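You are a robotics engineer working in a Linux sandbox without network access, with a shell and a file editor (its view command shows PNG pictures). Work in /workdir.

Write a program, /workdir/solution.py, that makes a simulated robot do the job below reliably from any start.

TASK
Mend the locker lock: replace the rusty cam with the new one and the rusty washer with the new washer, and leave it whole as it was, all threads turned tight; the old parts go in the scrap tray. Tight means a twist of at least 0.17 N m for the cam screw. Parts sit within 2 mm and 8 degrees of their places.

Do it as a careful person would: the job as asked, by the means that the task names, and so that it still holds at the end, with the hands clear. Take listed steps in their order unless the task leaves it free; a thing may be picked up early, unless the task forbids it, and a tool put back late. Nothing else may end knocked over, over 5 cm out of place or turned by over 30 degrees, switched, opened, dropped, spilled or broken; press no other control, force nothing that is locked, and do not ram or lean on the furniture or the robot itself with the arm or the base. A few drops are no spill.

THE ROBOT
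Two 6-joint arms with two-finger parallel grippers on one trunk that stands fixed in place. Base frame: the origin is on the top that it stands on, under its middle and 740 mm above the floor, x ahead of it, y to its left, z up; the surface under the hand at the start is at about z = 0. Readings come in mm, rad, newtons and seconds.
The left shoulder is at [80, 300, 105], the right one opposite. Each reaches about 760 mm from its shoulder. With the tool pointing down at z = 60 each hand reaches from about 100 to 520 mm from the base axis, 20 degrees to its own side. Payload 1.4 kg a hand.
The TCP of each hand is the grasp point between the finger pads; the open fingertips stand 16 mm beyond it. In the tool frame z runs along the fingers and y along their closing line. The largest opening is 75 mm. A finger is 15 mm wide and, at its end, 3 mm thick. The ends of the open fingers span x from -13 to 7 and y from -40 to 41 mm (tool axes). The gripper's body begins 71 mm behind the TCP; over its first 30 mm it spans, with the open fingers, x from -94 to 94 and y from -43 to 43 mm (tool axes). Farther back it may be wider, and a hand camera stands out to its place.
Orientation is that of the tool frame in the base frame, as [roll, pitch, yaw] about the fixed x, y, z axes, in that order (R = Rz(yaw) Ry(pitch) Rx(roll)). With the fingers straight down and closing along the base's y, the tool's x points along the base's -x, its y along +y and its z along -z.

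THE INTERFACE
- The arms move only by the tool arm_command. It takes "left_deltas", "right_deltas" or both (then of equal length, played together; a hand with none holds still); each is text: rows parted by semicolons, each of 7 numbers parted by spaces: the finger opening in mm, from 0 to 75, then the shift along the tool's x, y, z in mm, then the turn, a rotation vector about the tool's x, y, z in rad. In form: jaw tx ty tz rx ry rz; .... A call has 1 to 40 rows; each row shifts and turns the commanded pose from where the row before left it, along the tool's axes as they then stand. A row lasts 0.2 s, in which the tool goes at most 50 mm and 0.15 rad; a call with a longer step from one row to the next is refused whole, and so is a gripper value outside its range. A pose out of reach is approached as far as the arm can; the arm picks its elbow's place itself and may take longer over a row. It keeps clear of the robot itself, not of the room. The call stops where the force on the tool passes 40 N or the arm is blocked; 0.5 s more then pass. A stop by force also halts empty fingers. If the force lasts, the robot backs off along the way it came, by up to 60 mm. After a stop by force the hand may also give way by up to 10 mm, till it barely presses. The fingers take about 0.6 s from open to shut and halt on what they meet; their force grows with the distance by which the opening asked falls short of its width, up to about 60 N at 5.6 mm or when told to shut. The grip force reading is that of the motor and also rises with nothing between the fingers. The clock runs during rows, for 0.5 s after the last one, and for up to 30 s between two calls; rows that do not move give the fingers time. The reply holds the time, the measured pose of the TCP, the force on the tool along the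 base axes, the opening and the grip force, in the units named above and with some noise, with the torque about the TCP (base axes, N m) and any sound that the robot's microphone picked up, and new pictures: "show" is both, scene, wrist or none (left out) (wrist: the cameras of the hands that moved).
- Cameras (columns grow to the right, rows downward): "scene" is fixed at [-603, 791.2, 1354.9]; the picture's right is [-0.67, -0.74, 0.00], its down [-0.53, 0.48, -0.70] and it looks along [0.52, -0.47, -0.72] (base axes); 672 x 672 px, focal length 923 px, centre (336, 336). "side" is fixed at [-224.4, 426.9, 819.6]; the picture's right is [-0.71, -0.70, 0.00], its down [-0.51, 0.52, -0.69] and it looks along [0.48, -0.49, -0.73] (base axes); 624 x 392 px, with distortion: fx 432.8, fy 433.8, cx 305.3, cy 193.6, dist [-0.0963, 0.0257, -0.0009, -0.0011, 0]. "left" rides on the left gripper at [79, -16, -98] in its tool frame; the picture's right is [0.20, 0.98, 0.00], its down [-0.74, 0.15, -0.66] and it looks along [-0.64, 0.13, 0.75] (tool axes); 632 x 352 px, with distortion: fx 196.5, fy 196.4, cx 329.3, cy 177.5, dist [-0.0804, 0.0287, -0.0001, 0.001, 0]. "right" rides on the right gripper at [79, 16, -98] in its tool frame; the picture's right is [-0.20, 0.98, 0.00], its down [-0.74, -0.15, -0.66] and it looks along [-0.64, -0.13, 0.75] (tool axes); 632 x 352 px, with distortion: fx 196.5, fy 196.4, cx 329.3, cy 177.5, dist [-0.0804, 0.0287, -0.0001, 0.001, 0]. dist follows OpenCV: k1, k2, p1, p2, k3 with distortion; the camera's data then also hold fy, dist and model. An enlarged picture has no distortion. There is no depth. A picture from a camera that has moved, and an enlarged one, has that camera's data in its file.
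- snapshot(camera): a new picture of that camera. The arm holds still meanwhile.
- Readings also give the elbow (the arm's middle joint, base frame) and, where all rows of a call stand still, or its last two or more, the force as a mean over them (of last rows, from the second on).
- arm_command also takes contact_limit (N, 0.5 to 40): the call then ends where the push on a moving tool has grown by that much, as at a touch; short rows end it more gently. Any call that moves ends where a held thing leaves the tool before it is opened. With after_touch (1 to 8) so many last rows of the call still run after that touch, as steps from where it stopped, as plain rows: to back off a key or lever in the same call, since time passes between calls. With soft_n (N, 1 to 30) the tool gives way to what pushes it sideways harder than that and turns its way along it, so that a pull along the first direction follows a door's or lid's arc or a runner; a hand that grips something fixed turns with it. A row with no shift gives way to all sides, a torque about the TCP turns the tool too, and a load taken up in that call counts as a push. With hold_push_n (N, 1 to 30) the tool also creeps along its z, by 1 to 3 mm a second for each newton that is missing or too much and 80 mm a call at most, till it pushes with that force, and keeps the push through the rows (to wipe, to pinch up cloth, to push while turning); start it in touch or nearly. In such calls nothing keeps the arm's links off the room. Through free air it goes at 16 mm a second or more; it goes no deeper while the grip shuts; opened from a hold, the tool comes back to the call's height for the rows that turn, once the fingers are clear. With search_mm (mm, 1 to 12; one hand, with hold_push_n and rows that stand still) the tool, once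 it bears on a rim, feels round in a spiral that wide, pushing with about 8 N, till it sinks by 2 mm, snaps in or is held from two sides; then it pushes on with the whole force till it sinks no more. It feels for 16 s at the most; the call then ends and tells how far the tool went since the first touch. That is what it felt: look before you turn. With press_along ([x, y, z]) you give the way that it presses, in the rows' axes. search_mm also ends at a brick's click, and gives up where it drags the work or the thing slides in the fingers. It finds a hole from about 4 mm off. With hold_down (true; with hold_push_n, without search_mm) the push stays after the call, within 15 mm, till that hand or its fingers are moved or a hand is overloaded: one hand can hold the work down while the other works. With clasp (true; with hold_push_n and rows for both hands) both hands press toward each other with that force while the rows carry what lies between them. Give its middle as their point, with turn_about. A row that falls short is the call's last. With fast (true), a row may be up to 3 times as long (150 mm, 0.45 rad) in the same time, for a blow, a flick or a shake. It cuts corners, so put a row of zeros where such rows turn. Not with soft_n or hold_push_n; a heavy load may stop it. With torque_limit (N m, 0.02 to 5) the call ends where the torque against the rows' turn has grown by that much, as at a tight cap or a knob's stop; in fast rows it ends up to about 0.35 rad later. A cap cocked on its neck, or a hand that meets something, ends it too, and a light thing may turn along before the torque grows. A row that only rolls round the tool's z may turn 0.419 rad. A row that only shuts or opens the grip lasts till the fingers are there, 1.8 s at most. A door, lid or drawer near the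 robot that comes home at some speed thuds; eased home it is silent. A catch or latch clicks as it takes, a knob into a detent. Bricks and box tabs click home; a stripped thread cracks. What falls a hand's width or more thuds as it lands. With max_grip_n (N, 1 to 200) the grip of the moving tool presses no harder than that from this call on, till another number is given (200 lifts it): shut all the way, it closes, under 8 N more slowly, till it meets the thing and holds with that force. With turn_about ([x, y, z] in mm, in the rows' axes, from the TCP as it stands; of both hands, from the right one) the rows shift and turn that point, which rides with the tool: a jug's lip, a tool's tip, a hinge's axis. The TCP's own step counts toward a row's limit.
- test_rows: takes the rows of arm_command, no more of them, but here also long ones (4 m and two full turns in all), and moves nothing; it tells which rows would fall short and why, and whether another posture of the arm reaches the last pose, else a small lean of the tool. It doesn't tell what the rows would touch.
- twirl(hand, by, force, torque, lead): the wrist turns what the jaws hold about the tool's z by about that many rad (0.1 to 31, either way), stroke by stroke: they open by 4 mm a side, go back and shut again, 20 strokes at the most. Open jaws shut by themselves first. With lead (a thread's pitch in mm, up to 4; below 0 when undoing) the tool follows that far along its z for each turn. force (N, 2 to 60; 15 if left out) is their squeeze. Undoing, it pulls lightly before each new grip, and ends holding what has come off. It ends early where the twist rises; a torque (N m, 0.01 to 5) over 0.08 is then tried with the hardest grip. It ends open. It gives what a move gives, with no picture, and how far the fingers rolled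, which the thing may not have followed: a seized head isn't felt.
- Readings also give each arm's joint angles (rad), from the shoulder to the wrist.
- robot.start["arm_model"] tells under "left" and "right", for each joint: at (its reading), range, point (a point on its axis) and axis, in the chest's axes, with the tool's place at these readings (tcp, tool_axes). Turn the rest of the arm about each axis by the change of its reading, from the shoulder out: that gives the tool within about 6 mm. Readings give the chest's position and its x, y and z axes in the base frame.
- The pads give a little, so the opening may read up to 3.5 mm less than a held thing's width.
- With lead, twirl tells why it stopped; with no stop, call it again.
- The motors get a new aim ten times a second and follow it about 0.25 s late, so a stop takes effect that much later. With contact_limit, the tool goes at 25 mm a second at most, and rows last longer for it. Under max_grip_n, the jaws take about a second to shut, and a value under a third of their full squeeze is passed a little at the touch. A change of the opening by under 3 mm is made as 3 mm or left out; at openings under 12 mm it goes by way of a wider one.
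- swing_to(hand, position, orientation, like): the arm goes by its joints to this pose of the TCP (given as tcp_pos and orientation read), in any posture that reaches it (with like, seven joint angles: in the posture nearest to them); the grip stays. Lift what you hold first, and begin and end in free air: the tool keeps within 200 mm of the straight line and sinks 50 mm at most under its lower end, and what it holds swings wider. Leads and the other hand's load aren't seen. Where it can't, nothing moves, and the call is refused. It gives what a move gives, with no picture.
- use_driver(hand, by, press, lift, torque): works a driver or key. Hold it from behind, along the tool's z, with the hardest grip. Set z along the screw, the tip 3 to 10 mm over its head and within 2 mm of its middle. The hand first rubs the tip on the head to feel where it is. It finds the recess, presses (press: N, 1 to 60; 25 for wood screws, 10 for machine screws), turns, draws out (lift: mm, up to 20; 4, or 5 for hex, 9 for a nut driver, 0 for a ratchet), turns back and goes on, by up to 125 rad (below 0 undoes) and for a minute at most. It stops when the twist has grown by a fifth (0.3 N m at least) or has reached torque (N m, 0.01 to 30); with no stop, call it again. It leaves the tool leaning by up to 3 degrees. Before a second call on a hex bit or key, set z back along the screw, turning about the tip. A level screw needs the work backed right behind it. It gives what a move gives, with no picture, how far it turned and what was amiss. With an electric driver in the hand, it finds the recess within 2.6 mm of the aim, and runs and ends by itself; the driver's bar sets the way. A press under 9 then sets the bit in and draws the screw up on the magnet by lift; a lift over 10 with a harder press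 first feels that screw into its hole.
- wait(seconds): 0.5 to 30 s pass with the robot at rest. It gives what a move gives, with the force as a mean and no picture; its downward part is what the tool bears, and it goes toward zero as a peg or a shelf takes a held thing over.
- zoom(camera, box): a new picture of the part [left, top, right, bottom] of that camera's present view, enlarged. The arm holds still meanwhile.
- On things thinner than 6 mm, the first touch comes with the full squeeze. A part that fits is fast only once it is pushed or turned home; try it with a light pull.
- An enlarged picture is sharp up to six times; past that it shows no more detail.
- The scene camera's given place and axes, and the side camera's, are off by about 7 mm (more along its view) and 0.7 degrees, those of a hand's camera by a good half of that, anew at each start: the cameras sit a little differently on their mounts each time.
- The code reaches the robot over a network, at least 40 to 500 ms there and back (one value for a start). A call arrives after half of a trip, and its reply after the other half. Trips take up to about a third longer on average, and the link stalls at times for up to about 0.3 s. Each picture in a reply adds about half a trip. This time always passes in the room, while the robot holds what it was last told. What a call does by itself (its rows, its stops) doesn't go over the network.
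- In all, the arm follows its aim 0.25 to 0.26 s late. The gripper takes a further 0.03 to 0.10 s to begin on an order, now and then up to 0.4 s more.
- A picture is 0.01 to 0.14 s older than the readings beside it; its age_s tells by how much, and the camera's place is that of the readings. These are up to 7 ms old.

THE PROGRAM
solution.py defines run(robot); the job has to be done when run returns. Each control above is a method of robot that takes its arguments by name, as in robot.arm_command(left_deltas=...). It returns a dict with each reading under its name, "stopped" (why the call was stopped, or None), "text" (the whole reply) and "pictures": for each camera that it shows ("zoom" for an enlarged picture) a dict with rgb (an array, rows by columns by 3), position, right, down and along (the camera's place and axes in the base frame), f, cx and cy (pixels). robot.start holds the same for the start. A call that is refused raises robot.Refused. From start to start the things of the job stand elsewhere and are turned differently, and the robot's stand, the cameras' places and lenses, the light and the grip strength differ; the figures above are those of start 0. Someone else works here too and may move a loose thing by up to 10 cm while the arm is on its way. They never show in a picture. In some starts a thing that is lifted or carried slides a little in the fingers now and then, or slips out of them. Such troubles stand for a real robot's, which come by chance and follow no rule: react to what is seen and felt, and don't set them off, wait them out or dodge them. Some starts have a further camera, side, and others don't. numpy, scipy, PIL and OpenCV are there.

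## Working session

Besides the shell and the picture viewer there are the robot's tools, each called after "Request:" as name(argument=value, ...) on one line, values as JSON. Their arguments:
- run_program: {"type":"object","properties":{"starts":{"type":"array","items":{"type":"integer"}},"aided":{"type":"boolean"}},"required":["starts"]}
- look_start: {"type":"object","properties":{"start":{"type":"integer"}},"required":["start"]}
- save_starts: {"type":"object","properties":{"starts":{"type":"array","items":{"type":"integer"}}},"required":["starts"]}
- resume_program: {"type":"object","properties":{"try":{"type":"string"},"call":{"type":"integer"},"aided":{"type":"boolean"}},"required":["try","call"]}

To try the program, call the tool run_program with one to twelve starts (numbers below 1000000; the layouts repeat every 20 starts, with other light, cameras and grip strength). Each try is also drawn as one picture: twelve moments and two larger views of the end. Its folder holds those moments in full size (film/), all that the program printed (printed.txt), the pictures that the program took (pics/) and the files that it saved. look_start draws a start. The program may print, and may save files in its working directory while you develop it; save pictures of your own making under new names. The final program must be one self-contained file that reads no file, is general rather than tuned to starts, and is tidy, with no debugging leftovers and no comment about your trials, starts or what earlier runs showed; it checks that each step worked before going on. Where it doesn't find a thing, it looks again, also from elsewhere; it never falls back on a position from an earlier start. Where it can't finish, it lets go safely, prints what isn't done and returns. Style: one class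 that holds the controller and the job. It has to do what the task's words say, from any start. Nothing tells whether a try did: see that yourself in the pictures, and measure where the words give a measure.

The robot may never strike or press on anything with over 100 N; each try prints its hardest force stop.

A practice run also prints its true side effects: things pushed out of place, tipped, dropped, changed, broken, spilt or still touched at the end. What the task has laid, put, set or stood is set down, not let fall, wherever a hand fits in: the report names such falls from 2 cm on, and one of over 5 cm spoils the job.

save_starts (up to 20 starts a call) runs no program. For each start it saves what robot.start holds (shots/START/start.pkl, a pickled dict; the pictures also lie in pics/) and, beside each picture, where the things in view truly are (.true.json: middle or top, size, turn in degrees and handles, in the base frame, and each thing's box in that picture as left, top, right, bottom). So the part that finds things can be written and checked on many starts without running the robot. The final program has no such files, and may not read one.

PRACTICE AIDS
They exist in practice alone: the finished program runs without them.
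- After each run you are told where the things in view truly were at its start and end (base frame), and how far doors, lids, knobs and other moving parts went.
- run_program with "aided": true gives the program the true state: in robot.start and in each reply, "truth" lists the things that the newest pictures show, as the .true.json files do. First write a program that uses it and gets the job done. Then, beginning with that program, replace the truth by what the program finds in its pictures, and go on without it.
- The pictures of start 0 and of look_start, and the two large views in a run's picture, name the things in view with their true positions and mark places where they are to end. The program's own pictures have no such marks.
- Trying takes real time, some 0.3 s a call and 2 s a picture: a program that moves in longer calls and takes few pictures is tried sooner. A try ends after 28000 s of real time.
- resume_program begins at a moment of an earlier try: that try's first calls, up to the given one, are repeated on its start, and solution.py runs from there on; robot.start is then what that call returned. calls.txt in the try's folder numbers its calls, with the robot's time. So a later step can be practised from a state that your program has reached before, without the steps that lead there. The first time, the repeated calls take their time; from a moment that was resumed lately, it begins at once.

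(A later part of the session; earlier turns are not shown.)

```bash
cd /workdir && cat src/30_vision.py src/50_controller.py
```

```text
# --------------------------------------------------------------------------------------- vision


def camera_pose(picture):
    axes = np.c_[picture["right"], picture["down"], picture["along"]]
    return frame(Rotation.from_matrix(axes).as_matrix(), picture["position"])


def make_view(picture, pose):
    """A picture with its camera. Its screens are pixel tests for what stands in front."""
    image = cv2.GaussianBlur(picture["rgb"].astype(np.float32), (0, 0), .8)
    return Record(image=image, pose=pose, focal=picture["f"], screens=[],
                  centre=np.array([picture["cx"], picture["cy"]]))


def project(view, points):
    local = apply(inverse(view.pose), points)
    return view.centre + view.focal * local[..., :2] / np.maximum(local[..., 2:], 1)


def in_picture(view, pixels, border=3):
    return ((pixels > border) & (pixels < np.array(view.image.shape[1::-1]) - border)).all(-1)


def sample(image, pixels):
    grid = np.clip(pixels - .5, -9, 9999).astype(np.float32).reshape(len(pixels), -1, 2)
    values = cv2.remap(image, grid, None, cv2.INTER_LINEAR, borderMode=cv2.BORDER_REPLICATE)
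    return values.reshape(pixels.shape[:-1] + image.shape[2:])


def silhouette(view, points, grow=2.5):
    """A test for whether pixels lie within the convex outline of these points."""
    hull = cv2.convexHull(project(view, points).astype(np.float32))[:, 0]
    sides = np.roll(hull, -1, 0) - hull
    normals = sides[:, ::-1] * (1, -1) / (np.linalg.norm(sides, axis=1)[:, None] + 1e-9)
    return lambda pixels: (pixels @ normals.T - (hull * normals).sum(1) < grow).all(-1)


def plate_screen(view, pose, outline):
    """A test for whether pixels are covered by a plate with a square hole."""
    body = silhouette(view, apply(pose, prism(outline, 0, -3)))
    top, bottom = (silhouette(view, apply(pose, prism(HOLE, z)), -2.5) for z in (0, -3))
    return lambda pixels: body(pixels) & ~(top(pixels) & bottom(pixels))


def shown_edges(view, shape, pose):
    """The edges of a shape that the camera can see."""
    rows = shape.edges
    sight = apply(inverse(pose), view.pose[:3, 3]) - rows[:, :3]
    sight /= np.linalg.norm(sight, axis=1)[:, None]
    shown = (rows[:, 6] == 0) | (rows[:, 4] * sight[:, 0] - rows[:, 3] * sight[:, 1] > .12)
    pixels = project(view, apply(pose, rows[:, :3]))
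    for solid in getattr(shape, "solids", ()):
        below = rows[:, 2] < solid[:, 2].min() + .01
        shown &= ~(below & silhouette(view, apply(pose, solid), -.5)(pixels))
    return rows[shown & unscreened(view, pixels)]


def find_edges(view, points, directions, reach):
    """For each edge point: its normal in the picture, the way to the picture's edge, and a weight."""
    pixels = project(view, points)
    along = project(view, points + directions * .1) - pixels
    along /= np.linalg.norm(along, axis=1)[:, None] + 1e-9
    normals = along[:, ::-1] * (1, -1)
    steps = np.arange(-int(2 * reach) - 4, int(2 * reach) + 5) / 2
    grid = (pixels[:, None, None] + steps[:, None, None] * normals[:, None, None]
            + np.array([-1.5, 0, 1.5])[:, None] * along[:, None, None])
    profile = sample(view.image, grid).mean(2)
    slope = np.linalg.norm(profile[:, 4:] - profile[:, :-4], axis=2)
    slope *= 5 / np.sqrt(profile.mean((1, 2)) + 10)[:, None]
    steps, middle = steps[3:-3], slope[:, 1:-1]
    peaks = (middle >= slope[:, :-2]) & (middle >= slope[:, 2:])
    best = (peaks * middle / (middle + 6) * np.exp(-(steps / reach) ** 2)).argmax(1)
    each = np.arange(len(best))
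    a, b, c = (slope[each, best + k] for k in range(3))
    offsets = steps[best] + np.clip((a - c) / np.minimum(a - 2 * b + c, -1e-6), -2, 2) / 4
    return normals, offsets, peaks[each, best] * b ** 2 / (b ** 2 + 9)


def fit(view, shape, pose, slack=(8, 8, 8, 6, 6, 8), reach=1.8):
    """Pull a shape's edges onto the picture's. The slack (mm, degrees) ties it to the first pose."""
    prior, stiffness = pose, np.diag(1 / np.r_[slack[:3], np.radians(slack[3:])] ** 2)
    scale = view.focal / np.linalg.norm(pose[:3, 3] - view.pose[:3, 3])
    for span in np.geomspace(max(3, reach * scale), 2.5, 9):
        rows = shown_edges(view, shape, pose)
        if len(rows) < 8:
            return Record(pose=pose, score=0., share=0.)
        points = apply(pose, rows[:, :3])
        normals, offsets, weights = find_edges(view, points, rows[:, 3:6] @ pose[:3, :3].T, span)
        local = apply(inverse(view.pose), points)
        pull = np.c_[normals, -(normals * local[:, :2]).sum(1) / local[:, 2]] * view.focal / local[:, 2:]
        pull = pull @ view.pose[:3, :3].T @ pose[:3, :3]
        jacobian = np.c_[pull, np.cross(rows[:, :3], pull)]
        back, step = inverse(pose) @ prior, np.zeros(6)
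        for width in np.array([.6, .4, .3, .25]) * span:
            trust = weights / (1 + ((offsets - jacobian @ step) / width) ** 2) ** 2 / max(1, span / 3) ** 2
            step = np.linalg.solve(jacobian.T @ (jacobian * trust[:, None]) + stiffness,
                                   jacobian.T @ (trust * offsets)
                                   + stiffness @ np.r_[back[:3, 3], rotvec(back)])
        pose = pose @ frame(rotation(step[3:]), step[:3])
    agreement = weights * np.exp(-.5 * (offsets - jacobian @ step) ** 2)
    return Record(pose=pose, score=agreement.mean(), share=len(rows) / len(shape.edges))


def tint(rgb):
    """How much redder than green and how much greener than blue, whatever the brightness."""
    logs = np.log(rgb + 12)
    return logs[..., :2] - logs[..., 1:]


def likeness(rgb, colour):
    """From 0 to 1, how well pixels agree with a colour: its tint and the spread of that."""
    return np.exp(-.5 * (((tint(rgb) - colour[:2]) / colour[2:]) ** 2).sum(-1) ** 2).astype(np.float32)


def unscreened(view, pixels):
    seen = in_picture(view, pixels)
    for screen in view.screens:
        seen &= ~screen(pixels)
    return seen


def edge_maps(view, plane, scale, cells, colour):
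    """The picture laid onto a plane: how strong its edges are in eight directions, then its colour."""
    native = view.focal / np.linalg.norm(plane[:3, 3] - view.pose[:3, 3])
    image = cv2.GaussianBlur(view.image, (0, 0), max(.3, .5 * native / scale))
    axis = np.arange(-cells, cells + 1) / scale
    pixels = project(view, apply(plane, np.dstack([*np.meshgrid(axis, axis), np.zeros((len(axis),) * 2)])))
    seen, top = unscreened(view, pixels), cv2.GaussianBlur(sample(image, pixels), (0, 0), .8)
    dx, dy = (cv2.Sobel(np.log(top + 12), cv2.CV_32F, k, 1 - k) / 8 for k in (1, 0))
    slopes = [np.linalg.norm(dx * float(np.cos(a)) + dy * float(np.sin(a)), axis=2)
              for a in np.arange(8) * np.pi / 8]
    slopes = [np.maximum(slopes[k] - .7 * slopes[k - 4], 0) for k in range(8)]
    maps = [np.where(seen, slope / (slope + .05), np.float32(.2)) for slope in slopes]
    return maps + [np.where(seen, likeness(top, colour), np.float32(.4))] if colour else maps


def candidates(view, shape, colour, around, radius, yaws=(0,), heights=(0,)):
    """Scores and poses, best first, where a shape shows in planes parallel to that of a given pose."""
    scale = min(44 / shape.size, 1.2 * view.focal / np.linalg.norm(around[:3, 3] - view.pose[:3, 3]))
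    rows = shape.edges[shape.edges[:, 6] == 0]
    rows = rows[::max(1, len(rows) // 70)]
    pad = int((np.linalg.norm(rows[:, :2], axis=1) + 2 * np.abs(rows[:, 2])).max() * scale) + 2
    free, found = int(radius * scale), []

    def gather(maps, points, layers):
        cells = np.clip(np.round(points * scale), -pad, pad).astype(int) + pad
        return sum(maps[k][y:y + 2 * free + 1, x:x + 2 * free + 1]
                   for (x, y), k in zip(cells, layers)) / len(cells)

    for height in heights:
        plane = around @ shift(z=height)
        maps = edge_maps(view, plane, scale, free + pad, colour)
        eye = apply(inverse(plane), view.pose[:3, 3])
        for yaw in yaws:
            ends = apply(spin(z=yaw), [rows[:, :3], rows[:, :3] + rows[:, 3:6]]) - eye
            points, ahead = eye[:2] - ends[..., :2] * eye[2] / ends[..., 2:]
            across = np.arctan2(*(ahead - points).T[::-1]) * 8 / np.pi + 4
            score = gather(maps, points, np.round(across).astype(int) % 8)
            if colour:
                score *= .25 + gather(maps, shape.face @ spin(z=yaw)[:2, :2].T, [8] * len(shape.face))
            y, x = np.unravel_index(score.argmax(), score.shape)
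            found.append((score[y, x], plane @ shift((x - free) / scale, (y - free) / scale) @ spin(z=yaw)))
    return sorted(found, key=lambda each: -each[0])


def measure(view, shape, starts, colour=None, least=.55, **options):
    """The best fit of a shape from several first poses, or None if the shape isn't there."""
    best = max((fit(view, shape, pose, **options) for pose in starts), key=lambda each: each.score)
    if best.score < least or best.share < .25:
        return None
    if colour:
        pixels = project(view, apply(best.pose, prism(shape.face, 0)))
        seen = unscreened(view, pixels)
        if not seen.any() or likeness(sample(view.image, pixels)[seen], colour).mean() < .35:
            return None
    return best.pose


def search(view, shape, guess, radius, colour=None, yaws=(-6, 0, 6), heights=(-5, 0, 5), **options):
    """The pose of a shape within a radius of a guess, or None."""
    starts = [pose for _, pose in candidates(view, shape, colour, guess, radius, yaws, heights)[:4]]
    return measure(view, shape, starts, colour, reach=shape.size / 18, **options)


# ------------------------------------------------------------------------------------ the robot

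JOINTS = [0, 1, 3, 4, 5, 6]
DEAD_BAND = np.array([8, 25, 17, 19, 19, 13]) * 1e-3  # rad that a joint may rest off its command
BREAKAWAY = np.array([[10, 30, 20, 19, 18, 12], [10, 22, 20, 19, 18, 12]]) * 1e-3
JOINT_SETS = np.array(list(product([0, 1], repeat=6))[1:], float)
FINGERTIPS, SCREW_TIP = shift(z=16), shift(z=-10)
TRAVEL_HEIGHT = 130
HOVER = 30  # height over a grip from which it is looked at
GRIP_DEPTH = 2.5  # how far the fingertips reach below a plate's top face
HEAD_GRIP = 1.7  # height of the fingertips over the underside of the screw's flange
HEAD_HOLD = shift(z=HEAD_GRIP) @ reaching(0)
SEATING_TILT = 8
SNUG, TIGHT = .1, (.22, .2, .18)  # N m; the lower twists are for fingers that slip at the higher
RUN_UP = 45  # degrees of free turn, which a stop on torque needs to tell the joints' friction
AIMS = [(0, 0), (0, -.5), (0, .5), (.7, 0), (-.7, 0), (0, -1), (0, 1)]  # tried around a hole's middle
LEANS = (0, 5, 10, 15, 20, 25, 30, -10)
PARKING_COST, RELAY_COST = 12, 100
OLD_PARTS, NEW_PARTS = ("rusty cam", "rusty washer"), ("new washer", "new cam")
SPOTS = {"tray": list(product((-27, 0, 27), (-17, 0, 17), (-26,))), "board": [(-43, -18, 0), (43, -18, 0)]}
STROKE = 105  # degrees that the hand turns to either side of the arm's direction
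VIEWPOINTS = [(200, 190, 10), (300, 200, 0), (240, 110, 60),  # x, y and heading toward the middle
              (300, 330, -20), (170, 100, 30), (340, 80, 30), (230, 300, 90), (200, 380, -30)]


class Unfinished(Exception):
    """A step that could not be done."""


class LockRepair:
    def __init__(self, robot):
        self.robot = robot
        self.left, self.right = self.hands = [self.make_hand(name) for name in ("left", "right")]
        self.read(robot.start)
        for hand in self.hands:
            hand.aim, hand.command = hand.joints, hand.pose
            hand.stated_mount = inverse(hand.pose) @ camera_pose(robot.start["pictures"][hand.name])
            hand.mount = hand.stated_mount
        self.places, self.ring, self.laid, self.failed = {}, {}, [], []
        self.screw_parked = False

    # -- kinematics

    def make_hand(self, name):
        start = self.robot.start
        model, picture = start["arm_model"][name], start["pictures"][name]
        chest = np.array(start["chest position"])
        axes = np.array(model["axis"])[JOINTS]
        tool = Rotation.from_matrix(np.array(model["tool_axes"]).T).as_matrix()
        return Record(
            name=name, side=1 if name == "left" else -1, jaw=75, held=None, lock=None,
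            rest=np.array(model["at"])[JOINTS], limits=np.array(model["range"])[JOINTS],
            points=np.array(model["point"])[JOINTS] + chest,
            axes=axes / np.linalg.norm(axes, axis=1)[:, None],
            tool=frame(tool, model["tcp"] + chest), breakaway=BREAKAWAY.copy(),
            focal=picture["f"], centre=np.array([picture["cx"], picture["cy"]]),
            size=np.array(picture["rgb"].shape[1::-1]))

    @staticmethod
    def forward(hand, joints):
        """The tool's pose and Jacobian at these joint angles."""
        pose, axes, points = np.eye(4), [], []
        for axis, point, angle in zip(hand.axes, hand.points, joints - hand.rest):
            axes.append(pose[:3, :3] @ axis)
            points.append(apply(pose, point))
            turn = rotation(axis * angle)
            pose = pose @ frame(turn, point - turn @ point)
        pose = pose @ hand.tool
        return pose, np.vstack([np.cross(axes, pose[:3, 3] - points).T, np.transpose(axes)])

    @staticmethod
    def miss(pose, goal):
        return np.r_[goal[:3, 3] - pose[:3, 3], rotvec(goal @ inverse(pose))]

    def solve(self, hand, goal, seed=None, margin=.04):
        """Joint angles for a pose, or None if it is out of reach."""
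        if seed is None:
            bearing = self.bearing(hand, goal[:3, 3])
            seed = np.r_[np.radians(bearing), .4, 1.5, 1.1, np.pi / 2,
                         np.radians(wrap(bearing - yaw_of(goal) - 180))]
        joints, weight = np.array(seed, float), np.array([1, 1, 1, 200, 200, 200])
        for _ in range(16):
            pose, jacobian = self.forward(hand, joints)
            error, jacobian = self.miss(pose, goal) * weight, jacobian * weight[:, None]
            if np.abs(error).max() < .002:
                room = np.minimum(joints - hand.limits[:, 0], hand.limits[:, 1] - joints)
                return joints if room.min() > margin else None
            damping = np.eye(6) * (1 + np.linalg.norm(error))
            step = np.linalg.solve(jacobian.T @ jacobian + damping, jacobian.T @ error)
            joints += step * min(1, .3 / np.abs(step).max())
        return None

    @staticmethod
    def bearing(hand, point):
        x, y = point[:2] - hand.points[0, :2]
        return np.degrees(np.arctan2(y, x))

    # -- motion

    def read(self, reply):
        for hand in self.hands:
            turn = Rotation.from_euler("xyz", reply[hand.name + "_orientation"]).as_matrix()
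            hand.pose = frame(turn, reply[hand.name + "_tcp_pos"])
            coarse = np.array(reply[hand.name + "_joint angles"])[JOINTS]
            exact = self.solve(hand, hand.pose, coarse, margin=-1)
            hand.joints = coarse if exact is None else exact
            hand.width = reply[hand.name + "_gripper_width"]
        return reply

    def aim_here(self, hand):
        """Command the pose that the hand has, since a stop leaves the command at an unknown place."""
        hand.aim, hand.command = hand.joints, hand.pose
        angles = Rotation.from_matrix(hand.pose[:3, :3]).as_euler("xyz")
        with suppress(self.robot.Refused):
            self.read(self.robot.swing_to(hand=hand.name, position=hand.pose[:3, 3].tolist(),
                                          orientation=angles.tolist(),
                                          like=np.insert(hand.joints, 2, 0).tolist()))

    def stations(self, hand, start, end):
        """The fewest tool poses between two sets of joint angles such that each step fits a row."""
        count = int(np.abs(end - start).max() / .145) + 1
        while True:
            poses = [self.forward(hand, joints)[0] for joints in np.linspace(start, end, count + 1)]
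            steps = [self.miss(a, b) for a, b in zip(poses, poses[1:])]
            if all(np.linalg.norm(s[:3]) < 30 and np.linalg.norm(s[3:]) < .145 for s in steps):
                return poses[1:]
            count += 1

    @staticmethod
    def row(hand, pose):
        """The row that takes the command to a pose, rounded as the robot does, so no error adds up."""
        step = inverse(hand.command) @ pose
        move, turn = step[:3, 3].round(1), np.radians(np.degrees(rotvec(step)).round(2))
        hand.command = hand.command @ frame(rotation(turn), move)
        return " ".join(f"{x:.6f}" for x in (hand.jaw, *move, *turn))

    def play(self, hand, path, jaw=None, **limits):
        """Run through joint angles, a row or more for each. Tells why it was stopped, if it was."""
        if jaw is not None:
            hand.jaw = jaw
        rows = []
        for joints in np.clip(path, hand.limits[:, 0] + .002, hand.limits[:, 1] - .002):
            rows += [self.row(hand, pose) for pose in self.stations(hand, hand.aim, joints)]
            hand.aim = joints
        for first in range(0, len(rows), 40):
            limits[hand.name + "_deltas"] = ";".join(rows[first:first + 40])
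            stopped = self.read(self.robot.arm_command(**limits))["stopped"]
            if stopped:
                self.aim_here(hand)
                return stopped
        return None

    def line(self, hand, goal, step=20, start=None):
        """Joint angles along the straight way to a pose."""
        joints = hand.aim if start is None else start
        pose, path = self.forward(hand, joints)[0], []
        whole = self.miss(pose, goal)
        count = int(max(np.linalg.norm(whole[:3]) / step, np.linalg.norm(whole[3:]) / .14)) + 1
        for k in range(1, count + 1):
            joints = self.solve(hand, blend(pose, goal, k / count), joints, margin=-.03)
            if joints is None:
                raise Unfinished(f"a place is out of the {hand.name} arm's reach")
            path.append(joints)
        return path

    @staticmethod
    def shake(joints):
        """A dying shake about these joint angles, which leaves friction nothing to hold."""
        swing = DEAD_BAND * [1, 1, -1, 1, 1, 1]
        sizes = np.linspace(1.5, .9, 8) * np.resize([1, -1], 8)
        return [joints + swing * size for size in np.repeat(sizes, 2)] + [joints]

    def glide(self, hand, goal, **options):
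        path = self.line(hand, goal)
        return self.play(hand, path + self.shake(path[-1]), **options)

    def overhead(self, hand, pose, margin=.04):
        """Joint angles at travel height over a pose, drawn in as far as the reach demands."""
        inward = spin(z=self.bearing(hand, pose[:3, 3]))[:3, 0] * -1
        for back in range(0, 70, 10):
            lifted = shift(*inward * back) @ shift(z=max(0, TRAVEL_HEIGHT - pose[2, 3])) @ pose
            joints = self.solve(hand, lifted, margin=margin)
            if joints is not None:
                return joints
        return None

    def way_up(self, hand):
        up = self.overhead(hand, hand.command, -.03)
        if up is None:
            raise Unfinished(f"the {hand.name} arm finds no way up")
        return self.line(hand, self.forward(hand, up)[0])

    def travel(self, hand, goal, **options):
        """Go up, across and down to a pose."""
        across = self.overhead(hand, goal)
        if across is None:
            raise Unfinished(f"a place is out of the {hand.name} arm's reach")
        return self.play(hand, self.way_up(hand) + [across] + self.line(hand, goal, start=across), **options)

    def rise(self, hand, height):
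        self.play(hand, self.line(hand, shift(z=height) @ hand.pose, step=6, start=hand.joints))

    def trim(self, hand, goal, tolerance, tries=12, learn=True, point=FINGERTIPS):
        """Nudge single joints past their friction until a point of the tool is within mm and degrees."""
        weight = 1 / np.r_[tolerance[:3], np.radians([tolerance[3]] * 3)]
        for done in range(tries + 1):
            error = self.miss(hand.pose @ point, goal @ point) * weight
            if np.abs(error).max() < 1 or done == tries:
                return np.abs(error).max() < 1
            jacobian = self.forward(hand, hand.joints)[1]
            jacobian[:3] += np.cross(jacobian[3:].T, hand.pose[:3, :3] @ point[:3, 3]).T
            self.nudge(hand, self.best_nudge(jacobian * weight[:, None], error), learn)

    @staticmethod
    def best_nudge(jacobian, error):
        """The joint steps that promise the least error, given that each step scatters."""
        effect = (jacobian ** 2).sum(0)
        choices = []
        for used in JOINT_SETS:
            part = jacobian * used
            step = np.linalg.solve(part.T @ part + np.diag(effect * .04), part.T @ error)
            scatter = effect @ (used * .0005 ** 2 + .04 * step ** 2)
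            choices.append((((error - part @ step) ** 2).sum() + scatter, step))
        step = min(choices, key=lambda choice: choice[0])[1]
        return step * min(1, .03 / np.abs(step).max())

    def nudge(self, hand, step, learn=True):
        before, entry = hand.joints, ((step > 0).astype(int), np.arange(6))
        size = np.abs(step)
        kick = np.sign(step) * (hand.breakaway[entry] + np.minimum(size / .7, size + .003))
        self.play(hand, [before + kick, before + kick, before + step])
        if learn:
            short = (size - (hand.joints - before) * np.sign(step)) * (size > 0) * (size < .008)
            hand.breakaway[entry] += np.clip(.5 * short, -.003, .002)
            hand.breakaway = np.clip(hand.breakaway, .4 * BREAKAWAY, 1.6 * BREAKAWAY)

    def set_jaw(self, hand, opening, **options):
        self.play(hand, [hand.aim], jaw=opening, **options)


    def let_go(self, hand, opening):
        """Take the push off the hand, open it and lift it away."""
        self.play(hand, [hand.joints])
        self.set_jaw(hand, opening)
        hand.held = None
        self.rise(hand, HOVER)
```

```bash
cd /workdir && cat src/60_sight.py src/70_screw.py
```

```text
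    def park(self, hand):
        self.travel(hand, shift(360, 400 * hand.side, 115) @ reaching(15 * hand.side))

    # -- sight

    def look(self, hand, point=None, span=56):
        """A picture from a hand's camera: all of its view, or so many mm around a point."""
        half, middle = hand.size / 2, hand.size / 2
        if point is not None:
            local = apply(inverse(hand.pose @ hand.mount), point)
            depth = max(local[2], 30)
            half = half * np.clip(span * hand.focal / depth / hand.size[1], 1 / 6, 1)
            middle = np.clip(hand.centre + hand.focal * local[:2] / depth, half, hand.size - half)
        box = [int(round(x)) for x in (*(middle - half), *(middle + half))]
        picture = self.robot.zoom(camera=hand.name, box=box)["pictures"]["zoom"]
        hand.pose = camera_pose(picture) @ inverse(hand.stated_mount)
        view = make_view(picture, hand.pose @ hand.mount)
        view.screens = [silhouette(view, apply(hand.pose, solid), 4) for solid in finger_solids(hand.width)]
        return view

    def calibrate(self, hand):
        """Find out where the camera truly sits on the hand, from where it sees the fingertips."""
        for x, y, heading in VIEWPOINTS:
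            self.travel(hand, self.viewpoint(hand, x, y, heading), jaw=60)
            self.read(self.robot.wait(seconds=.5))
            at_rest = hand.pose
            view = self.look(hand, apply(hand.pose, (3, 0, 8)), 55)
            hand.stated_mount = inverse(at_rest) @ hand.pose @ hand.stated_mount
            view.screens, tips = [], hand.pose @ shift(z=16)
            seen = search(view, fingertips(hand.width), tips, 20, yaws=(0,), heights=range(-9, 10, 3),
                          least=.64, slack=(9, 9, 9, .05, .05, .05))
            if seen is not None:
                hand.mount = shift(*-(inverse(tips) @ seen)[:3, 3]) @ hand.mount
                return
        raise Unfinished(f"the {hand.name} camera doesn't show its fingers")

    @staticmethod
    def viewpoint(hand, x, y, heading):
        return shift(x, y * hand.side, 140) @ reaching(-heading * hand.side)

    def spot(self, hand, names):
        """Search a hand's whole view for things and note where they are. Gives those not found."""
        wide = self.look(hand)
        return [name for name in names if not self.spot_one(hand, wide, name)]

    def spot_one(self, hand, wide, name):
        shape, colour, heights = THINGS[name]
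        ground, tried = shift(*apply(hand.pose, (-20, 0, 0))[:2]), []
        for score, guess in candidates(wide, shape, colour, ground, 230, range(0, shape.period, 12), heights):
            if score < .38 or len(tried) == 2:
                break
            if all(np.linalg.norm(guess[:2, 3] - other) > 30 for other in tried):
                tried.append(guess[:2, 3])
                if self.locate(hand, name, guess, 20) is not None:
                    return True
        return False

    def locate(self, hand, name, guess, radius):
        """Measure a thing that lies about level near a guess, and note where it is. None if it doesn't."""
        shape, colour, _ = THINGS[name]
        view = self.look(hand, guess[:3, 3], 1.3 * shape.size + 1.6 * radius)
        pose = search(view, shape, level(guess), radius, colour, range(0, shape.period, 10), (-12, 0, 12))
        if pose is None or not -25 < pose[2, 3] < 90:
            return None
        self.places[name] = pose
        return pose

    def survey(self, names, first):
        """Look from one place after another until all these things are found."""
        for viewpoints in (VIEWPOINTS[:3], VIEWPOINTS[3:]):
            for hand in (first, self.other(first)):
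                self.make_room(hand)
                for viewpoint in viewpoints:
                    self.travel(hand, self.viewpoint(hand, *viewpoint))
                    names = self.spot(hand, names)
                    if not names:
                        return
        raise Unfinished("not found: " + ", ".join(names))

    def find(self, hand, name):
        """Look for a thing anew: where it was, all round the hand, and then from other places."""
        self.play(hand, self.way_up(hand))
        if self.locate(hand, name, self.places[name], 30) is None and self.spot(hand, [name]):
            self.survey([name], hand)

    def other(self, hand):
        return self.left if hand is self.right else self.right

    def make_room(self, hand):
        other = self.other(hand)
        if other.pose[1, 3] * other.side < 280:
            self.park(other)

    # -- turning the screw

    def see_base(self, shape, guess, radius, screw_height=None):
        """The pose of the lock's cam or of the block, by a close look of the right hand, and the picture."""
        for wider in (0, 15, 30):
            middle = apply(guess, (9 * (shape is STACK), 0, 0))
            view = self.look(self.right, middle, 44 + 1.6 * (radius + wider))
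            if screw_height is not None:
                view.screens.append(silhouette(view, apply(guess @ shift(z=screw_height), SCREW.head)))
            pose = search(view, shape, guess, radius + wider)
            if pose is not None:
                return pose, view
        return None, view

    @staticmethod
    def over(thing, heading, height):
        """The tool pose that has the fingertips at a height over a thing."""
        return thing @ shift(z=height) @ reaching(heading - yaw_of(thing))

    def map_lock(self):
        """Measure the lock all along a stroke, as the readings' error changes with the wrist's turn."""
        hand, lock = self.right, level(self.places["lock"])
        headings = self.bearing(hand, lock[:3, 3]) + np.linspace(STROKE, -STROKE, 5)
        self.make_room(hand)
        self.travel(hand, self.over(lock, headings[0], 50), jaw=50)
        lock = self.see_base(STACK, lock, 40)[0]
        for heading in headings:
            if lock is not None:
                self.play(hand, self.orbit(lambda _: lock, heading, 22))
                lock = self.ring[heading] = self.see_base(STACK, lock, 12)[0]
        if lock is None:
            raise Unfinished("the lock isn't to be seen from close by")
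        self.places["lock"] = hand.lock = self.ring[headings[2]]

    def lock_at(self, heading):
        headings = sorted(self.ring)
        share = np.interp(heading, headings, range(len(headings)))
        index = min(int(share), len(headings) - 2)
        return blend(self.ring[headings[index]], self.ring[headings[index + 1]], share - index)

    def heading(self, hand, pose):
        """Which way a tool pose faces, within half a turn of the arm's own direction."""
        bearing = self.bearing(hand, pose[:3, 3])
        return bearing + wrap(yaw_of(pose) + 180 - bearing)

    def orbit(self, lock_at, heading, height):
        """The right hand's way round the lock's axis to a heading, at a height over the cam."""
        hand = self.right
        first = self.heading(hand, hand.command)
        path = self.line(hand, self.over(lock_at(first), first, height))
        for between in np.linspace(first, heading, int(abs(heading - first) / 7.5) + 2)[1:]:
            path += self.line(hand, self.over(lock_at(between), between, height), start=path[-1])
        return path

    def twist(self, turn, pull=0, step=7.5, **limits):
        """Turn the gripped screw by so many degrees (undoing if above 0), aiming mm above its thread.

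        Tells how far the hand turned, how far it rose beyond the thread's lead, and if the twist stopped it.
        """
        hand = self.right
        first = self.heading(hand, hand.pose)
        grip = inverse(self.lock_at(first)) @ hand.pose

        def threaded(angle):
            return self.lock_at(first + angle) @ shift(z=PITCH * angle / 360) @ spin(z=angle) @ grip

        path = [hand.aim]
        for angle in np.linspace(0, turn, int(abs(turn) / step) + 2):
            path += self.line(hand, shift(z=pull) @ threaded(angle), start=path[-1])
        stopped = self.play(hand, path[1:], **limits)
        turned = self.heading(hand, hand.pose) - first
        return Record(turned=turned, rise=(hand.pose - threaded(turned))[2, 3],
                      resisted="torque" in (stopped or "") and hand.width > 7)

    def see_screw(self, shape, guess, height):
        """The pose of the screw that stands in the lock or the block, or None, and its height there."""
        base, view = self.see_base(shape, guess, 5, height)
        if base is None:
            return None, height
        view.screens.pop()
        if shape is STACK:
            starts, play = [base @ shift(z=max(height + more, 0)) for more in (0, -.8, .8, -1.6, 1.6)], .15
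        else:
            starts, play = [base @ shift(*aside) for aside in [(0, 0), *arc(.9)[:-1:8]]], .7
        screw = measure(view, SCREW, starts, least=.4, slack=(play, play, .15 / play, .1, .1, .1), reach=.5)
        return screw, (height if screw is None else (inverse(base) @ screw)[2, 3])

    def pinch_head(self, screw, heading):
        """Shut the right hand on the head of a standing screw. Tells whether it has it."""
        hand = self.right
        self.trim(hand, self.over(screw, heading, HEAD_GRIP), (1.2, 1.2, .55, 2.5))
        self.set_jaw(hand, 0)
        if 7.5 < hand.width < 11:
            return True
        self.set_jaw(hand, 24)
        return False

    def grip_screw(self, heading, height):
        """Take the head of the screw that stands in the lock. Gives the screw's height."""
        for _ in range(5):
            self.play(self.right, self.orbit(self.lock_at, heading, height + 10), jaw=24)
            screw, height = self.see_screw(STACK, self.lock_at(heading), height)
            if screw is not None and self.pinch_head(screw, heading):
                return height
        raise Unfinished("the screw's head can't be gripped")

    def unscrew(self):
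        """Undo the screw stroke by stroke under a light pull, until it comes away in the fingers."""
        hand, height = self.right, 0
        for _ in range(30):
            height = self.grip_screw(min(self.ring), height)
            stroke = self.twist(2 * STROKE, pull=14)
            if stroke.rise > 4 and hand.width > 7:
                hand.held = Record(name="screw", width=11, pose=inverse(HEAD_HOLD))
                return
            if hand.width > 7:
                self.twist(-15, pull=8)
                height += PITCH * (stroke.turned - 15) / 360
            self.set_jaw(hand, 24)
        raise Unfinished("the screw doesn't come out")

    def screw_in(self, height):
        """Turn the screw in stroke by stroke until it bears on the cam, and then tighten it."""
        for _ in range(20):
            run_up = RUN_UP * (height < .6)
            height = self.grip_screw(max(self.ring) - run_up, height)
            if run_up:
                self.twist(run_up)
            stroke = self.twist(-2 * STROKE, pull=-2, torque_limit=SNUG)
            self.set_jaw(self.right, 24)
            if (stroke.resisted and height < 1.2 or height < -.2) and self.tighten():
                return
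            height = max(0, height + PITCH * (stroke.turned + run_up) / 360)
        raise Unfinished("the screw doesn't get tight")

    def tighten(self):
        """Turn the screw slowly onto its seat. Tells whether it withstood the twist that is asked for."""
        for torque in TIGHT:
            self.grip_screw(np.median(list(self.ring)), 0)
            back = self.twist(RUN_UP).turned
            stroke = self.twist(-RUN_UP - 28, pull=-3, step=2, torque_limit=torque)
            self.set_jaw(self.right, 24)
            if stroke.resisted and back + stroke.turned < 12:
                return True
        return False

    # -- carrying the screw

    def see_held_screw(self, also=None):
        """Measure the held screw anew. Gives its pose, None if it is gone, and the picture."""
        hand = self.right
        middle = apply(hand.pose @ hand.held.pose, (0, 0, -5))
        view = self.look(hand, middle, 40) if also is None else self.look(hand, (middle + also) / 2, 52)
        if hand.width < 6:
            return None, view
        starts = [hand.pose @ inverse(HEAD_HOLD) @ shift(x, 0, 2.5) @ spin(y=tilt) @ shift(z=-2.5)
                  for x in np.arange(-2.8, 3, .7) for tilt in (0, -9, 9, -18, 18)]
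        screw = measure(view, LOOSE_SCREW, starts, least=.5, slack=(1, 1, .2, 1, 4, .01), reach=.5)
        if screw is not None:
            hand.held.pose = inverse(hand.pose) @ screw
            view.screens.append(silhouette(view, apply(screw, SCREW.hull), 4))
        return screw, view

    def see_hole(self, shape, guess, radius):
        """Measure the held screw and the thing with the hole beneath it. Gives the latter, or None."""
        screw, view = self.see_held_screw(guess[:3, 3])
        if screw is None:
            return None
        return search(view, shape, guess, radius, yaws=(-4, 0, 4), heights=(-radius / 3, 0, radius / 3),
                      least=.5, slack=(4, 4, 3, 1, 1, 2))

    def follow_hole(self, shape, guess):
        """Measure the thing with the hole again, while the screw is close over it."""
        hand = self.right
        view = self.look(hand, guess[:3, 3], 52)
        view.screens.append(silhouette(view, apply(hand.pose @ hand.held.pose, SCREW.hull), 8))
        seen = search(view, shape, guess, 4, yaws=(0,), heights=(-1.5, 0, 1.5), least=.5,
                      slack=(3, 3, 2, .7, .7, 1.5))
        return guess if seen is None else seen

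    def over_hole(self, hole, heading, height):
        """The tool pose that holds the screw upright with its tip at a height over a hole."""
        tip = hole @ shift(z=height) @ spin(z=heading - yaw_of(hole))
        return self.holding_at(self.right, tip @ inverse(SCREW_TIP))

    def lower_screw(self, shape, hole, heading):
        """Steer the held screw's tip into a hole by sight. Tells whether it is in."""
        hand = self.right
        for height, radius in ((20, 12), (9, 6)):
            self.glide(hand, self.over_hole(hole, heading, height))
            hole = self.see_hole(shape, hole, radius)
            if hole is None:
                return False
        tip = hand.held.pose @ SCREW_TIP
        self.trim(hand, self.over_hole(hole, heading, 3), (.8, .8, 1, 3), 3, point=tip)
        for aim in AIMS:
            presses = 0
            for _ in range(12):
                hole = self.follow_hole(shape, hole)
                target = hole @ spin(z=heading - yaw_of(hole)) @ shift(*aim)
                *aside, height = (inverse(target) @ hand.pose @ tip)[:3, 3]
                if height < -2.1 and np.linalg.norm(aside) < 2.5:
                    return True
                if presses > 2 and height > -.6:
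                    break
                presses += bool(presses or height < -.6 or (np.linalg.norm(aside) < .55 and height < 2.2))
                goal = self.over_hole(target, heading, height - 1.5 if presses else 1.2)
                self.trim(hand, goal, (.25, .25, .6, 4), 1, False, tip)
        return False

    def start_thread(self):
        """Put the held screw in the spindle and turn it until it withstands a pull."""
        hand, heading = self.right, max(self.ring)
        self.make_room(hand)
        for _ in range(6):
            self.travel(hand, self.over_hole(self.lock_at(heading), heading, 40))
            if self.lower_screw(OPEN_LOCK, self.lock_at(heading), heading):
                self.twist(-2 * STROKE, pull=-9)
                self.play(hand, [hand.joints])
                before = hand.pose
                self.rise(hand, 14)
                if (hand.pose - before)[2, 3] < 5 or hand.width < 6:
                    self.let_go(hand, 24)
                    return
            self.rise(hand, 20)
            if hand.width < 6:
                raise Unfinished("the screw has left the fingers")
        raise Unfinished("the screw's thread doesn't catch")

    def plan_block(self):
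        """The right hand's best heading at the spares board's block, or None if it is out of reach."""
        hand, block = self.right, level(self.places["board"] @ shift(*BLOCK_AT, 12))
        obstacles = self.obstacles(hand, "screw")
        poses = {heading: self.over(block, heading, 14)
                 for heading in self.bearing(hand, block[:3, 3]) + np.arange(-105, 106, 15)}
        for heading in sorted(poses, key=lambda each: self.awkwardness(hand, poses[each], 24, obstacles)):
            if self.within_reach(hand, poses[heading], 8):
                return heading
        return None

    def go_to_block(self):
        """Bring the right hand over the block, wherever it now is. Gives its pose and the heading."""
        hand = self.right
        for _ in range(4):
            heading, known = self.plan_block(), self.places["board"]
            if heading is None:
                break
            self.make_room(hand)
            self.travel(hand, self.over(level(known @ shift(*BLOCK_AT, 12)), heading, 70))
            board = self.locate(hand, "board", known, 40)
            if board is None:
                self.find(hand, "board")
            elif np.linalg.norm((board - known)[:2, 3]) < 20:
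                return board @ shift(*BLOCK_AT, 12), heading
        raise Unfinished("the block for the screw can't be reached")

    def park_screw(self):
        """Stand the screw in the block, which frees the right hand."""
        hand = self.right
        for _ in range(4):
            if self.lower_screw(BLOCK, *self.go_to_block()):
                self.play(hand, self.line(hand, shift(z=-17) @ hand.pose, step=3, start=hand.joints))
                self.let_go(hand, 24)
                self.screw_parked = True
                return
            self.rise(hand, 20)
            if hand.width < 6:
                raise Unfinished("the screw has left the fingers")
        raise Unfinished("the screw doesn't go into the block")

    def unpark_screw(self):
        hand = self.right
        for _ in range(5):
            screw, heading = self.go_to_block()
            for height in (24, 10):
                if screw is not None:
                    self.play(hand, self.line(hand, self.over(screw, heading, height)), jaw=24)
                    screw = self.see_screw(BLOCK, screw, 0)[0]
            if screw is not None and self.pinch_head(screw, heading):
                hand.held = Record(name="screw", width=11, pose=inverse(HEAD_HOLD))
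                self.rise(hand, HOVER)
                if hand.width > 6:
                    self.screw_parked = False
                    return
                self.let_go(hand, 24)
        raise Unfinished("the screw can't be taken from the block")
```

```bash
cd /workdir && cat src/75_parts.py src/78_seat.py src/90_job.py
```

```text
    # -- planning

    def obstacles(self, hand, name):
        found = [(np.eye(4), MAST), (level(self.lock_for(hand)), DOOR), (self.places["board"], FITTINGS)]
        if name == "new washer":
            found.append((self.places["board"] @ shift(24.5, 25, 11), SPARE_CAM))
        return [(inverse(pose @ shift(*top)), np.array([length, width]) / 2, radius)
                for pose, boxes in found for top, length, width, radius in boxes]

    def lock_for(self, hand):
        return self.places["lock"] if hand.lock is None else hand.lock

    def awkwardness(self, hand, pose, opening, obstacles):
        """What speaks against a tool pose: a lean, a far-turned wrist, and things close to the hand."""
        roll = abs(self.heading(hand, pose) - self.bearing(hand, pose[:3, 3]))
        slope = np.degrees(np.arcsin(pose[2, 1]))
        cost = (tilt_of(pose) / 9) ** 2 + (slope / 7) ** 2 + (roll / 70) ** 4
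        points = apply(pose, hand_points(opening))
        for into, half, radius in obstacles:
            local = apply(into, points)
            beside = np.linalg.norm(np.maximum(np.abs(local[:, :2]) - half, 0), axis=1) - radius
            inside = np.minimum((np.abs(local[:, :2]) - half).max(1), 0)
            gap = np.maximum(beside + inside, local[:, 2]).min()
            cost += 12 * np.exp(-max(gap, -6) / 3) + 2 * np.exp(-max(gap, 0) / 15)
        return cost

    def within_reach(self, hand, pose, slack):
        outward = spin(z=self.bearing(hand, pose[:3, 3]))[:3, 0]
        above = shift(*outward * slack) @ shift(z=HOVER) @ pose
        return (all(self.solve(hand, each, margin=.08) is not None for each in (pose, above))
                and self.overhead(hand, pose) is not None)

    def plan_grip(self, hand, name, slack, to_lock=True):
        """The best way for a hand to hold a part, also at the lock if it is to go there, or None."""
        shape, part, obstacles = THINGS[name][0], self.places[name], self.obstacles(hand, name)
        seats = [self.lock_for(hand) @ spin(z=yaw) for yaw in range(0, 360, shape.period)]
        options = []
        for (heading, offset, width, cost), lean, play in product(shape.grips, LEANS, (14, 7)):
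            grip = shift(offset, 0, -GRIP_DEPTH) @ reaching(heading, lean)
            poses = [part @ grip]
            cost += self.awkwardness(hand, poses[0], width + play, obstacles) + 14 / play
            cost += sum(5 * np.exp(-np.linalg.norm(self.miss(poses[0], pose)[3:]) / .4) for pose in self.failed)
            if name in NEW_PARTS and to_lock:
                more, seat = min((self.awkwardness(hand, seat @ grip, width, ()), k)
                                 for k, seat in enumerate(seats))
                cost, poses = cost + more + (lean / 9) ** 2, poses + [seats[seat] @ grip]
            options.append(Record(cost=cost, hand=hand, grip=grip, width=width, opening=width + play,
                                  poses=poses))
        for option in sorted(options, key=lambda each: each.cost):
            if all(self.within_reach(hand, pose, slack) for pose in option.poses):
                return option
        if name in NEW_PARTS and to_lock and (option := self.plan_grip(hand, name, slack, False)):
            option.cost += RELAY_COST
            return option
        return None

    def plan_drop(self, hand, place, slack):
        """The best tool pose for laying a part in the tray or on the board, or None."""
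        obstacles, options = [(inverse(shift(*top)), np.zeros(2), radius) for top, _, _, radius in MAST], []
        taken = self.laid + [self.places[name][:3, 3] for name in NEW_PARTS]
        for spot, turn, lean in product(SPOTS[place], (-80, -40, 0, 40, 80), LEANS):
            point = apply(self.places[place], spot)
            pose = shift(*point) @ reaching(self.bearing(hand, point) + turn, lean)
            crowded = sum(8 * np.exp(-np.linalg.norm((point - other)[:2]) / 30) for other in taken)
            options.append(Record(cost=self.awkwardness(hand, pose, 40, obstacles) + crowded + abs(spot[1]) / 17,
                                  pose=pose, point=point))
        for option in sorted(options, key=lambda each: each.cost):
            if self.within_reach(hand, option.pose, slack):
                return option
        return None

    def choose_hand(self, name):
        """The hand for a part. The right one may have to put the screw away, which counts against it."""
        costs = {}
        for index, hand in enumerate(self.hands):
            grip = self.plan_grip(hand, name, 15)
            if grip is None or (hand.held and self.plan_block() is None):
                continue
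            costs[index] = grip.cost + PARKING_COST * bool(hand.held)
            if name in NEW_PARTS:
                costs[index] += PARKING_COST * (hand.lock is None)
            else:
                drop = self.plan_drop(hand, "tray", 15)
                costs[index] += RELAY_COST if drop is None else drop.cost
        if not costs:
            raise Unfinished(f"the {name} is out of reach")
        return self.hands[min(costs, key=costs.get)]

    # -- carrying parts

    def see_part(self, hand, name, guess, radius):
        """The pose of a cam or washer near a guess, or None. It may lean on something."""
        shape, colour, _ = THINGS[name]
        view = self.look(hand, apply(guess, (shape.size - 32, 0, 0)), 1.2 * shape.size + 1.6 * radius)
        yaws = range(0, shape.period, 10) if radius > 10 else (-6, 0, 6)
        best = candidates(view, shape, colour, guess, radius, yaws, (-radius / 2, 0, radius / 2))[:3]
        starts = [pose for _, pose in best]
        starts += [starts[0] @ spin(*tilt) for tilt in arc(16)[:-1:8] if radius > 10]
        pose = measure(view, shape, starts, colour, reach=2)
        if pose is None:
            return None
        turn = yaw_of(inverse(guess) @ pose)
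        self.places[name] = pose @ spin(z=wrap(turn, shape.period) - turn)
        return self.places[name]

    def see_held(self, hand, also=None):
        """Measure the held plate anew. Gives its pose, None if it is gone, and the picture."""
        held = hand.held
        shape, colour, _ = THINGS[held.name]
        guess = hand.pose @ held.pose
        middle = apply(guess, (shape.size - 32, 0, 0))
        if also is None:
            view = self.look(hand, middle, 1.4 * shape.size)
        else:
            view = self.look(hand, (middle + also) / 2, 70)
        if hand.width < held.width - 6:
            return None, view
        guess = hand.pose @ held.pose
        pose = measure(view, shape, [guess], colour, least=.75, reach=1.2, slack=(3, 3, 3, 6, 6, 6))
        if pose is None:
            ranked = candidates(view, shape, colour, guess, 8, (-12, 0, 12))
            starts = [each @ spin(*tilt) for _, each in ranked for tilt in ((0, 0), *arc(16)[:-1:12])]
            pose = measure(view, shape, [guess] + starts, colour)
        if pose is not None:
            held.pose = inverse(hand.pose) @ pose
        return pose, view

    def pick(self, hand, name):
        """Take a cam or washer by its rim. Tells whether it is in the fingers."""
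        self.make_room(hand)
        self.travel(hand, shift(z=HOVER + 10) @ self.plan_grip(hand, name, 15).poses[0], jaw=60)
        if self.see_part(hand, name, self.places[name], 40) is None:
            return False
        if np.linalg.norm((self.places[name] - self.places["board"])[:2, 3]) < 130:
            self.locate(hand, "board", self.places["board"], 40)
        plan = self.plan_grip(hand, name, 5)
        if plan is None:
            return False
        above = shift(z=HOVER) @ plan.poses[0]
        if np.linalg.norm(self.miss(hand.command, above)[3:]) > .5:
            self.travel(hand, above)
            if self.see_part(hand, name, self.places[name], 15) is None:
                return False
        self.glide(hand, shift(z=18) @ self.places[name] @ plan.grip, jaw=plan.opening)
        for height, tolerance in ((7, (1, 1, 1.5, 2)), (0, (1, 1, .45, 2))):
            part = self.see_part(hand, name, self.places[name], 7)
            if part is None:
                return False
            self.trim(hand, part @ shift(z=height) @ plan.grip, tolerance, learn=height > 0)
        if hand.lock is None and name in OLD_PARTS and not self.failed:
            hand.lock = part @ shift(z=3 * (name == "rusty washer"))
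        self.set_jaw(hand, 0)
        if -4 < hand.width - plan.width < 1.5:
            hand.held = Record(name=name, width=plan.width, pose=inverse(plan.grip))
            self.rise(hand, HOVER)
            if self.see_held(hand)[0] is not None:
                return True
        self.failed.append(plan.poses[0])
        self.let_go(hand, plan.opening)
        return False

    def fetch(self, name):
        """Get a cam or washer into the fingers of the better hand. Gives that hand."""
        self.failed = []
        for _ in range(7):
            hand = self.choose_hand(name)
            if hand.held:
                self.park_screw()
            elif self.pick(hand, name):
                return hand
            else:
                self.find(hand, name)
        raise Unfinished(f"the {name} can't be picked up")

    def lay_down(self, hand, place):
        """Lay the held part in the tray or on the board. Tells whether it got there."""
        for _ in range(4):
            plan, known = self.plan_drop(hand, place, 15), self.places[place]
            if plan is None:
                return False
            self.make_room(hand)
            self.travel(hand, shift(z=60) @ plan.pose)
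            seen = self.locate(hand, place, known, 40)
            if seen is None:
                self.find(hand, place)
            elif np.linalg.norm((seen - known)[:2, 3]) < 30 and (plan := self.plan_drop(hand, place, 5)):
                break
        else:
            raise Unfinished(f"the {place} isn't to be seen from close by")
        self.glide(hand, shift(z=45) @ plan.pose)
        if not self.holds(hand):
            return False
        self.play(hand, self.line(hand, shift(z=-8) @ plan.pose, step=8))
        self.places[hand.held.name] = level(hand.pose @ hand.held.pose)
        self.laid.append(plan.point)
        self.let_go(hand, hand.held.width + 10)
        return True

    @staticmethod
    def holds(hand):
        return hand.held is not None and hand.width > max(hand.held.width - 12, 6)

    def in_tray(self, name):
        local = inverse(self.places["tray"]) @ self.places[name]
        return abs(local[0, 3]) < 58 and abs(local[1, 3]) < 48 and local[2, 3] < -5

    def regain(self, hand, name):
        """Set aside a part that the hand couldn't deliver, or let it be lost, and find it again."""
        if self.holds(hand) and not self.lay_down(hand, "board") and self.holds(hand):
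            raise Unfinished(f"there is no place for the {name}")
        hand.held = None
        self.set_jaw(hand, 60)
        self.find(hand, name)


    # -- seating a plate

    @staticmethod
    def holding_at(hand, pose):
        """The tool pose that puts the held thing at a pose."""
        return pose @ inverse(hand.held.pose)

    @staticmethod
    def tipped(corner, x=0, y=0, z=0, share=1):
        """A plate's pose on the lock, with one corner of its hole dipped and offsets toward that corner."""
        dip = np.array([-corner[1], corner[0]]) * SEATING_TILT * share / np.sqrt(2)
        return shift(x * corner[0], y * corner[1], z - 3) @ spin(*dip) @ shift(z=3)

    def plan_seating(self, hand, shape):
        """The turn of the held plate on the spindle and the corner to dip."""
        options = []
        for yaw, corner in product(range(0, 360, shape.period), product((1, -1), repeat=2)):
            poses = [self.holding_at(hand, self.lock_for(hand) @ spin(z=yaw) @ self.tipped(corner, share=k))
                     for k in (0, 1)]
            if all(self.within_reach(hand, pose, 0) for pose in poses):
                cost = sum(self.awkwardness(hand, pose, 30, ()) for pose in poses)
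                options.append((cost + (shape is CAM) * corner[0], yaw, corner))
        return min(options)[1:] if options else None

    def hook_on(self, hand, corner):
        """Press the dipped corner over the spindle's, draw it up against it, and level the plate."""
        start = hand.pose @ hand.held.pose @ inverse(self.tipped(corner))
        path = [hand.joints]
        for x, y, z, share in ((0, 0, -12, 1), (-8, -8, -12, 1), (-13, -3, -12, 1), (-3, -13, -12, 1),
                               (-11, -11, -12, 1), (-8, -8, -15, -.2), (2, -4, -18, 0), (-4, 2, -18, 0),
                               (-1.5, -1.5, -18, 0)):
            goal = self.holding_at(hand, start @ self.tipped(corner, x, y, z, share))
            path += self.line(hand, goal, step=2.5, start=path[-1])
        self.play(hand, path)

    def is_seated(self, hand, lock, depth):
        """Whether the held plate has sunk onto the spindle, by the arm's reading and by sight."""
        part, view = self.see_held(hand)
        if part is None or (inverse(lock) @ part)[2, 3] > 1.6 - depth / 2:
            return False
        spindle = part @ shift(z=depth)
        bore = search(view, BORE, spindle, 2, yaws=(0,), heights=(0,), least=.5, slack=(2, 2, *[.01] * 4))
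        return bore is not None and np.linalg.norm((inverse(spindle) @ bore)[:2, 3]) < 1

    def seat(self, hand):
        """Put the held plate on the spindle. Tells whether it lies there."""
        shape = THINGS[hand.held.name][0]
        beneath, depth = (BARE_LOCK, 3) if shape is WASHER else (LOCK_WITH_WASHER, 0)
        plan = self.plan_seating(hand, shape)
        if plan is None:
            return False
        lock, corner = self.lock_for(hand) @ spin(z=plan[0]), plan[1]
        radius = 30 if hand.lock is None else 12
        self.travel(hand, self.holding_at(hand, shift(z=40) @ lock))
        for offset in (1.3, 1.3, 2.2, .6, 1.3, 2.8):
            clear = 22 * (shape is CAM and hand.held.pose[0, 0] > .5)
            self.glide(hand, self.holding_at(hand, lock @ shift(0, clear, 35)))
            part, view = self.see_held(hand, lock[:3, 3])
            if part is None:
                return False
            view.screens.append(plate_screen(view, part, shape.outline))
            seen = search(view, beneath, lock, radius, yaws=(0,), heights=np.linspace(-radius, radius, 3) / 4,
                          least=.5, slack=np.array([4, 4, 2, .7, .7, 1.5]) * radius / 12)
            if seen is None:
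                continue
            lock = seen
            self.glide(hand, self.holding_at(hand, lock @ self.tipped(corner, offset, offset, 15)))
            for height, tolerance, tries in ((6, (.6, .6, 1.2, 1.2), 8), (3.2, (.7, .7, .9, 1.5), 3)):
                goal = self.holding_at(hand, lock @ self.tipped(corner, offset, offset, height))
                self.trim(hand, goal, tolerance, tries, learn=height > 5, point=hand.held.pose)
            self.hook_on(hand, corner)
            if self.is_seated(hand, lock, depth):
                self.let_go(hand, hand.held.width + 12)
                return True
            self.rise(hand, 20)
        return False

    # -- the job

    def get_ready(self):
        names = ["tray", "new cam", "new washer", "board", "lock"]
        for hand in self.hands:
            self.make_room(hand)
            self.calibrate(hand)
            names = self.spot(hand, names)
        if names:
            self.survey(names, self.right)
        self.map_lock()

    def scrap(self, name):
        """Take an old part off the lock and lay it in the tray."""
        known = self.right.lock if self.left.lock is None else self.left.lock
        self.places[name] = known @ shift(z=-3 * (name == "rusty washer"))
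        for _ in range(5):
            hand = self.fetch(name)
            if self.lay_down(hand, "tray"):
                self.rise(hand, HOVER)
                self.find(hand, "tray")
            else:
                self.regain(hand, name)
            if self.in_tray(name):
                return
        raise Unfinished(f"the {name} doesn't get into the tray")

    def fit_new(self, name):
        """Put a new part on the spindle."""
        for _ in range(5):
            hand = self.fetch(name)
            if self.seat(hand):
                return
            self.regain(hand, name)
        raise Unfinished(f"the {name} doesn't go onto the spindle")

    def put_screw_back(self):
        if self.screw_parked:
            self.unpark_screw()
        self.start_thread()
        self.screw_in(5.5)

    def inspect(self):
        """See that the new cam lies as the old one did, under a screw that is down."""
        heading = np.median(list(self.ring))
        self.play(self.right, self.orbit(self.lock_at, heading, 22), jaw=50)
        cam = self.see_base(STACK, self.lock_at(heading), 5, 0)[0]
        if cam is None or abs(yaw_of(inverse(self.lock_at(heading)) @ cam)) > 8:
            raise Unfinished("the cam doesn't lie as it did")

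    def withdraw(self):
        """Set down whatever is still held and take both hands out of the way."""
        for hand in sorted(self.hands, key=lambda each: each.pose[1, 3] * each.side):
            with suppress(Unfinished, self.robot.Refused):
                if self.holds(hand) and hand.held.name == "screw":
                    self.park_screw()
                elif self.holds(hand):
                    self.lay_down(hand, "board")
            with suppress(Unfinished, self.robot.Refused):
                if self.holds(hand):
                    self.play(hand, self.line(hand, shift(z=-hand.pose[2, 3]) @ hand.pose), contact_limit=6)
                self.set_jaw(hand, max(hand.width + 10, 24))
                self.park(hand)

    def run(self):
        steps = [("find the parts", self.get_ready),
                 ("take the screw out", self.unscrew),
                 *[(f"scrap the {name}", partial(self.scrap, name)) for name in OLD_PARTS],
                 *[(f"fit the {name}", partial(self.fit_new, name)) for name in NEW_PARTS],
                 ("put the screw back and tighten it", self.put_screw_back),
                 ("check the lock", self.inspect)]
        try:
            while steps:
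                steps[0][1]()
                steps.pop(0)
            print("Done: the lock is mended and the old parts are in the tray.")
        except (Unfinished, self.robot.Refused) as trouble:
            print(f"Stopped, as {trouble}. Not done: {'; '.join(name for name, _ in steps)}.")
        self.withdraw()


def run(robot):
    LockRepair(robot).run()
```

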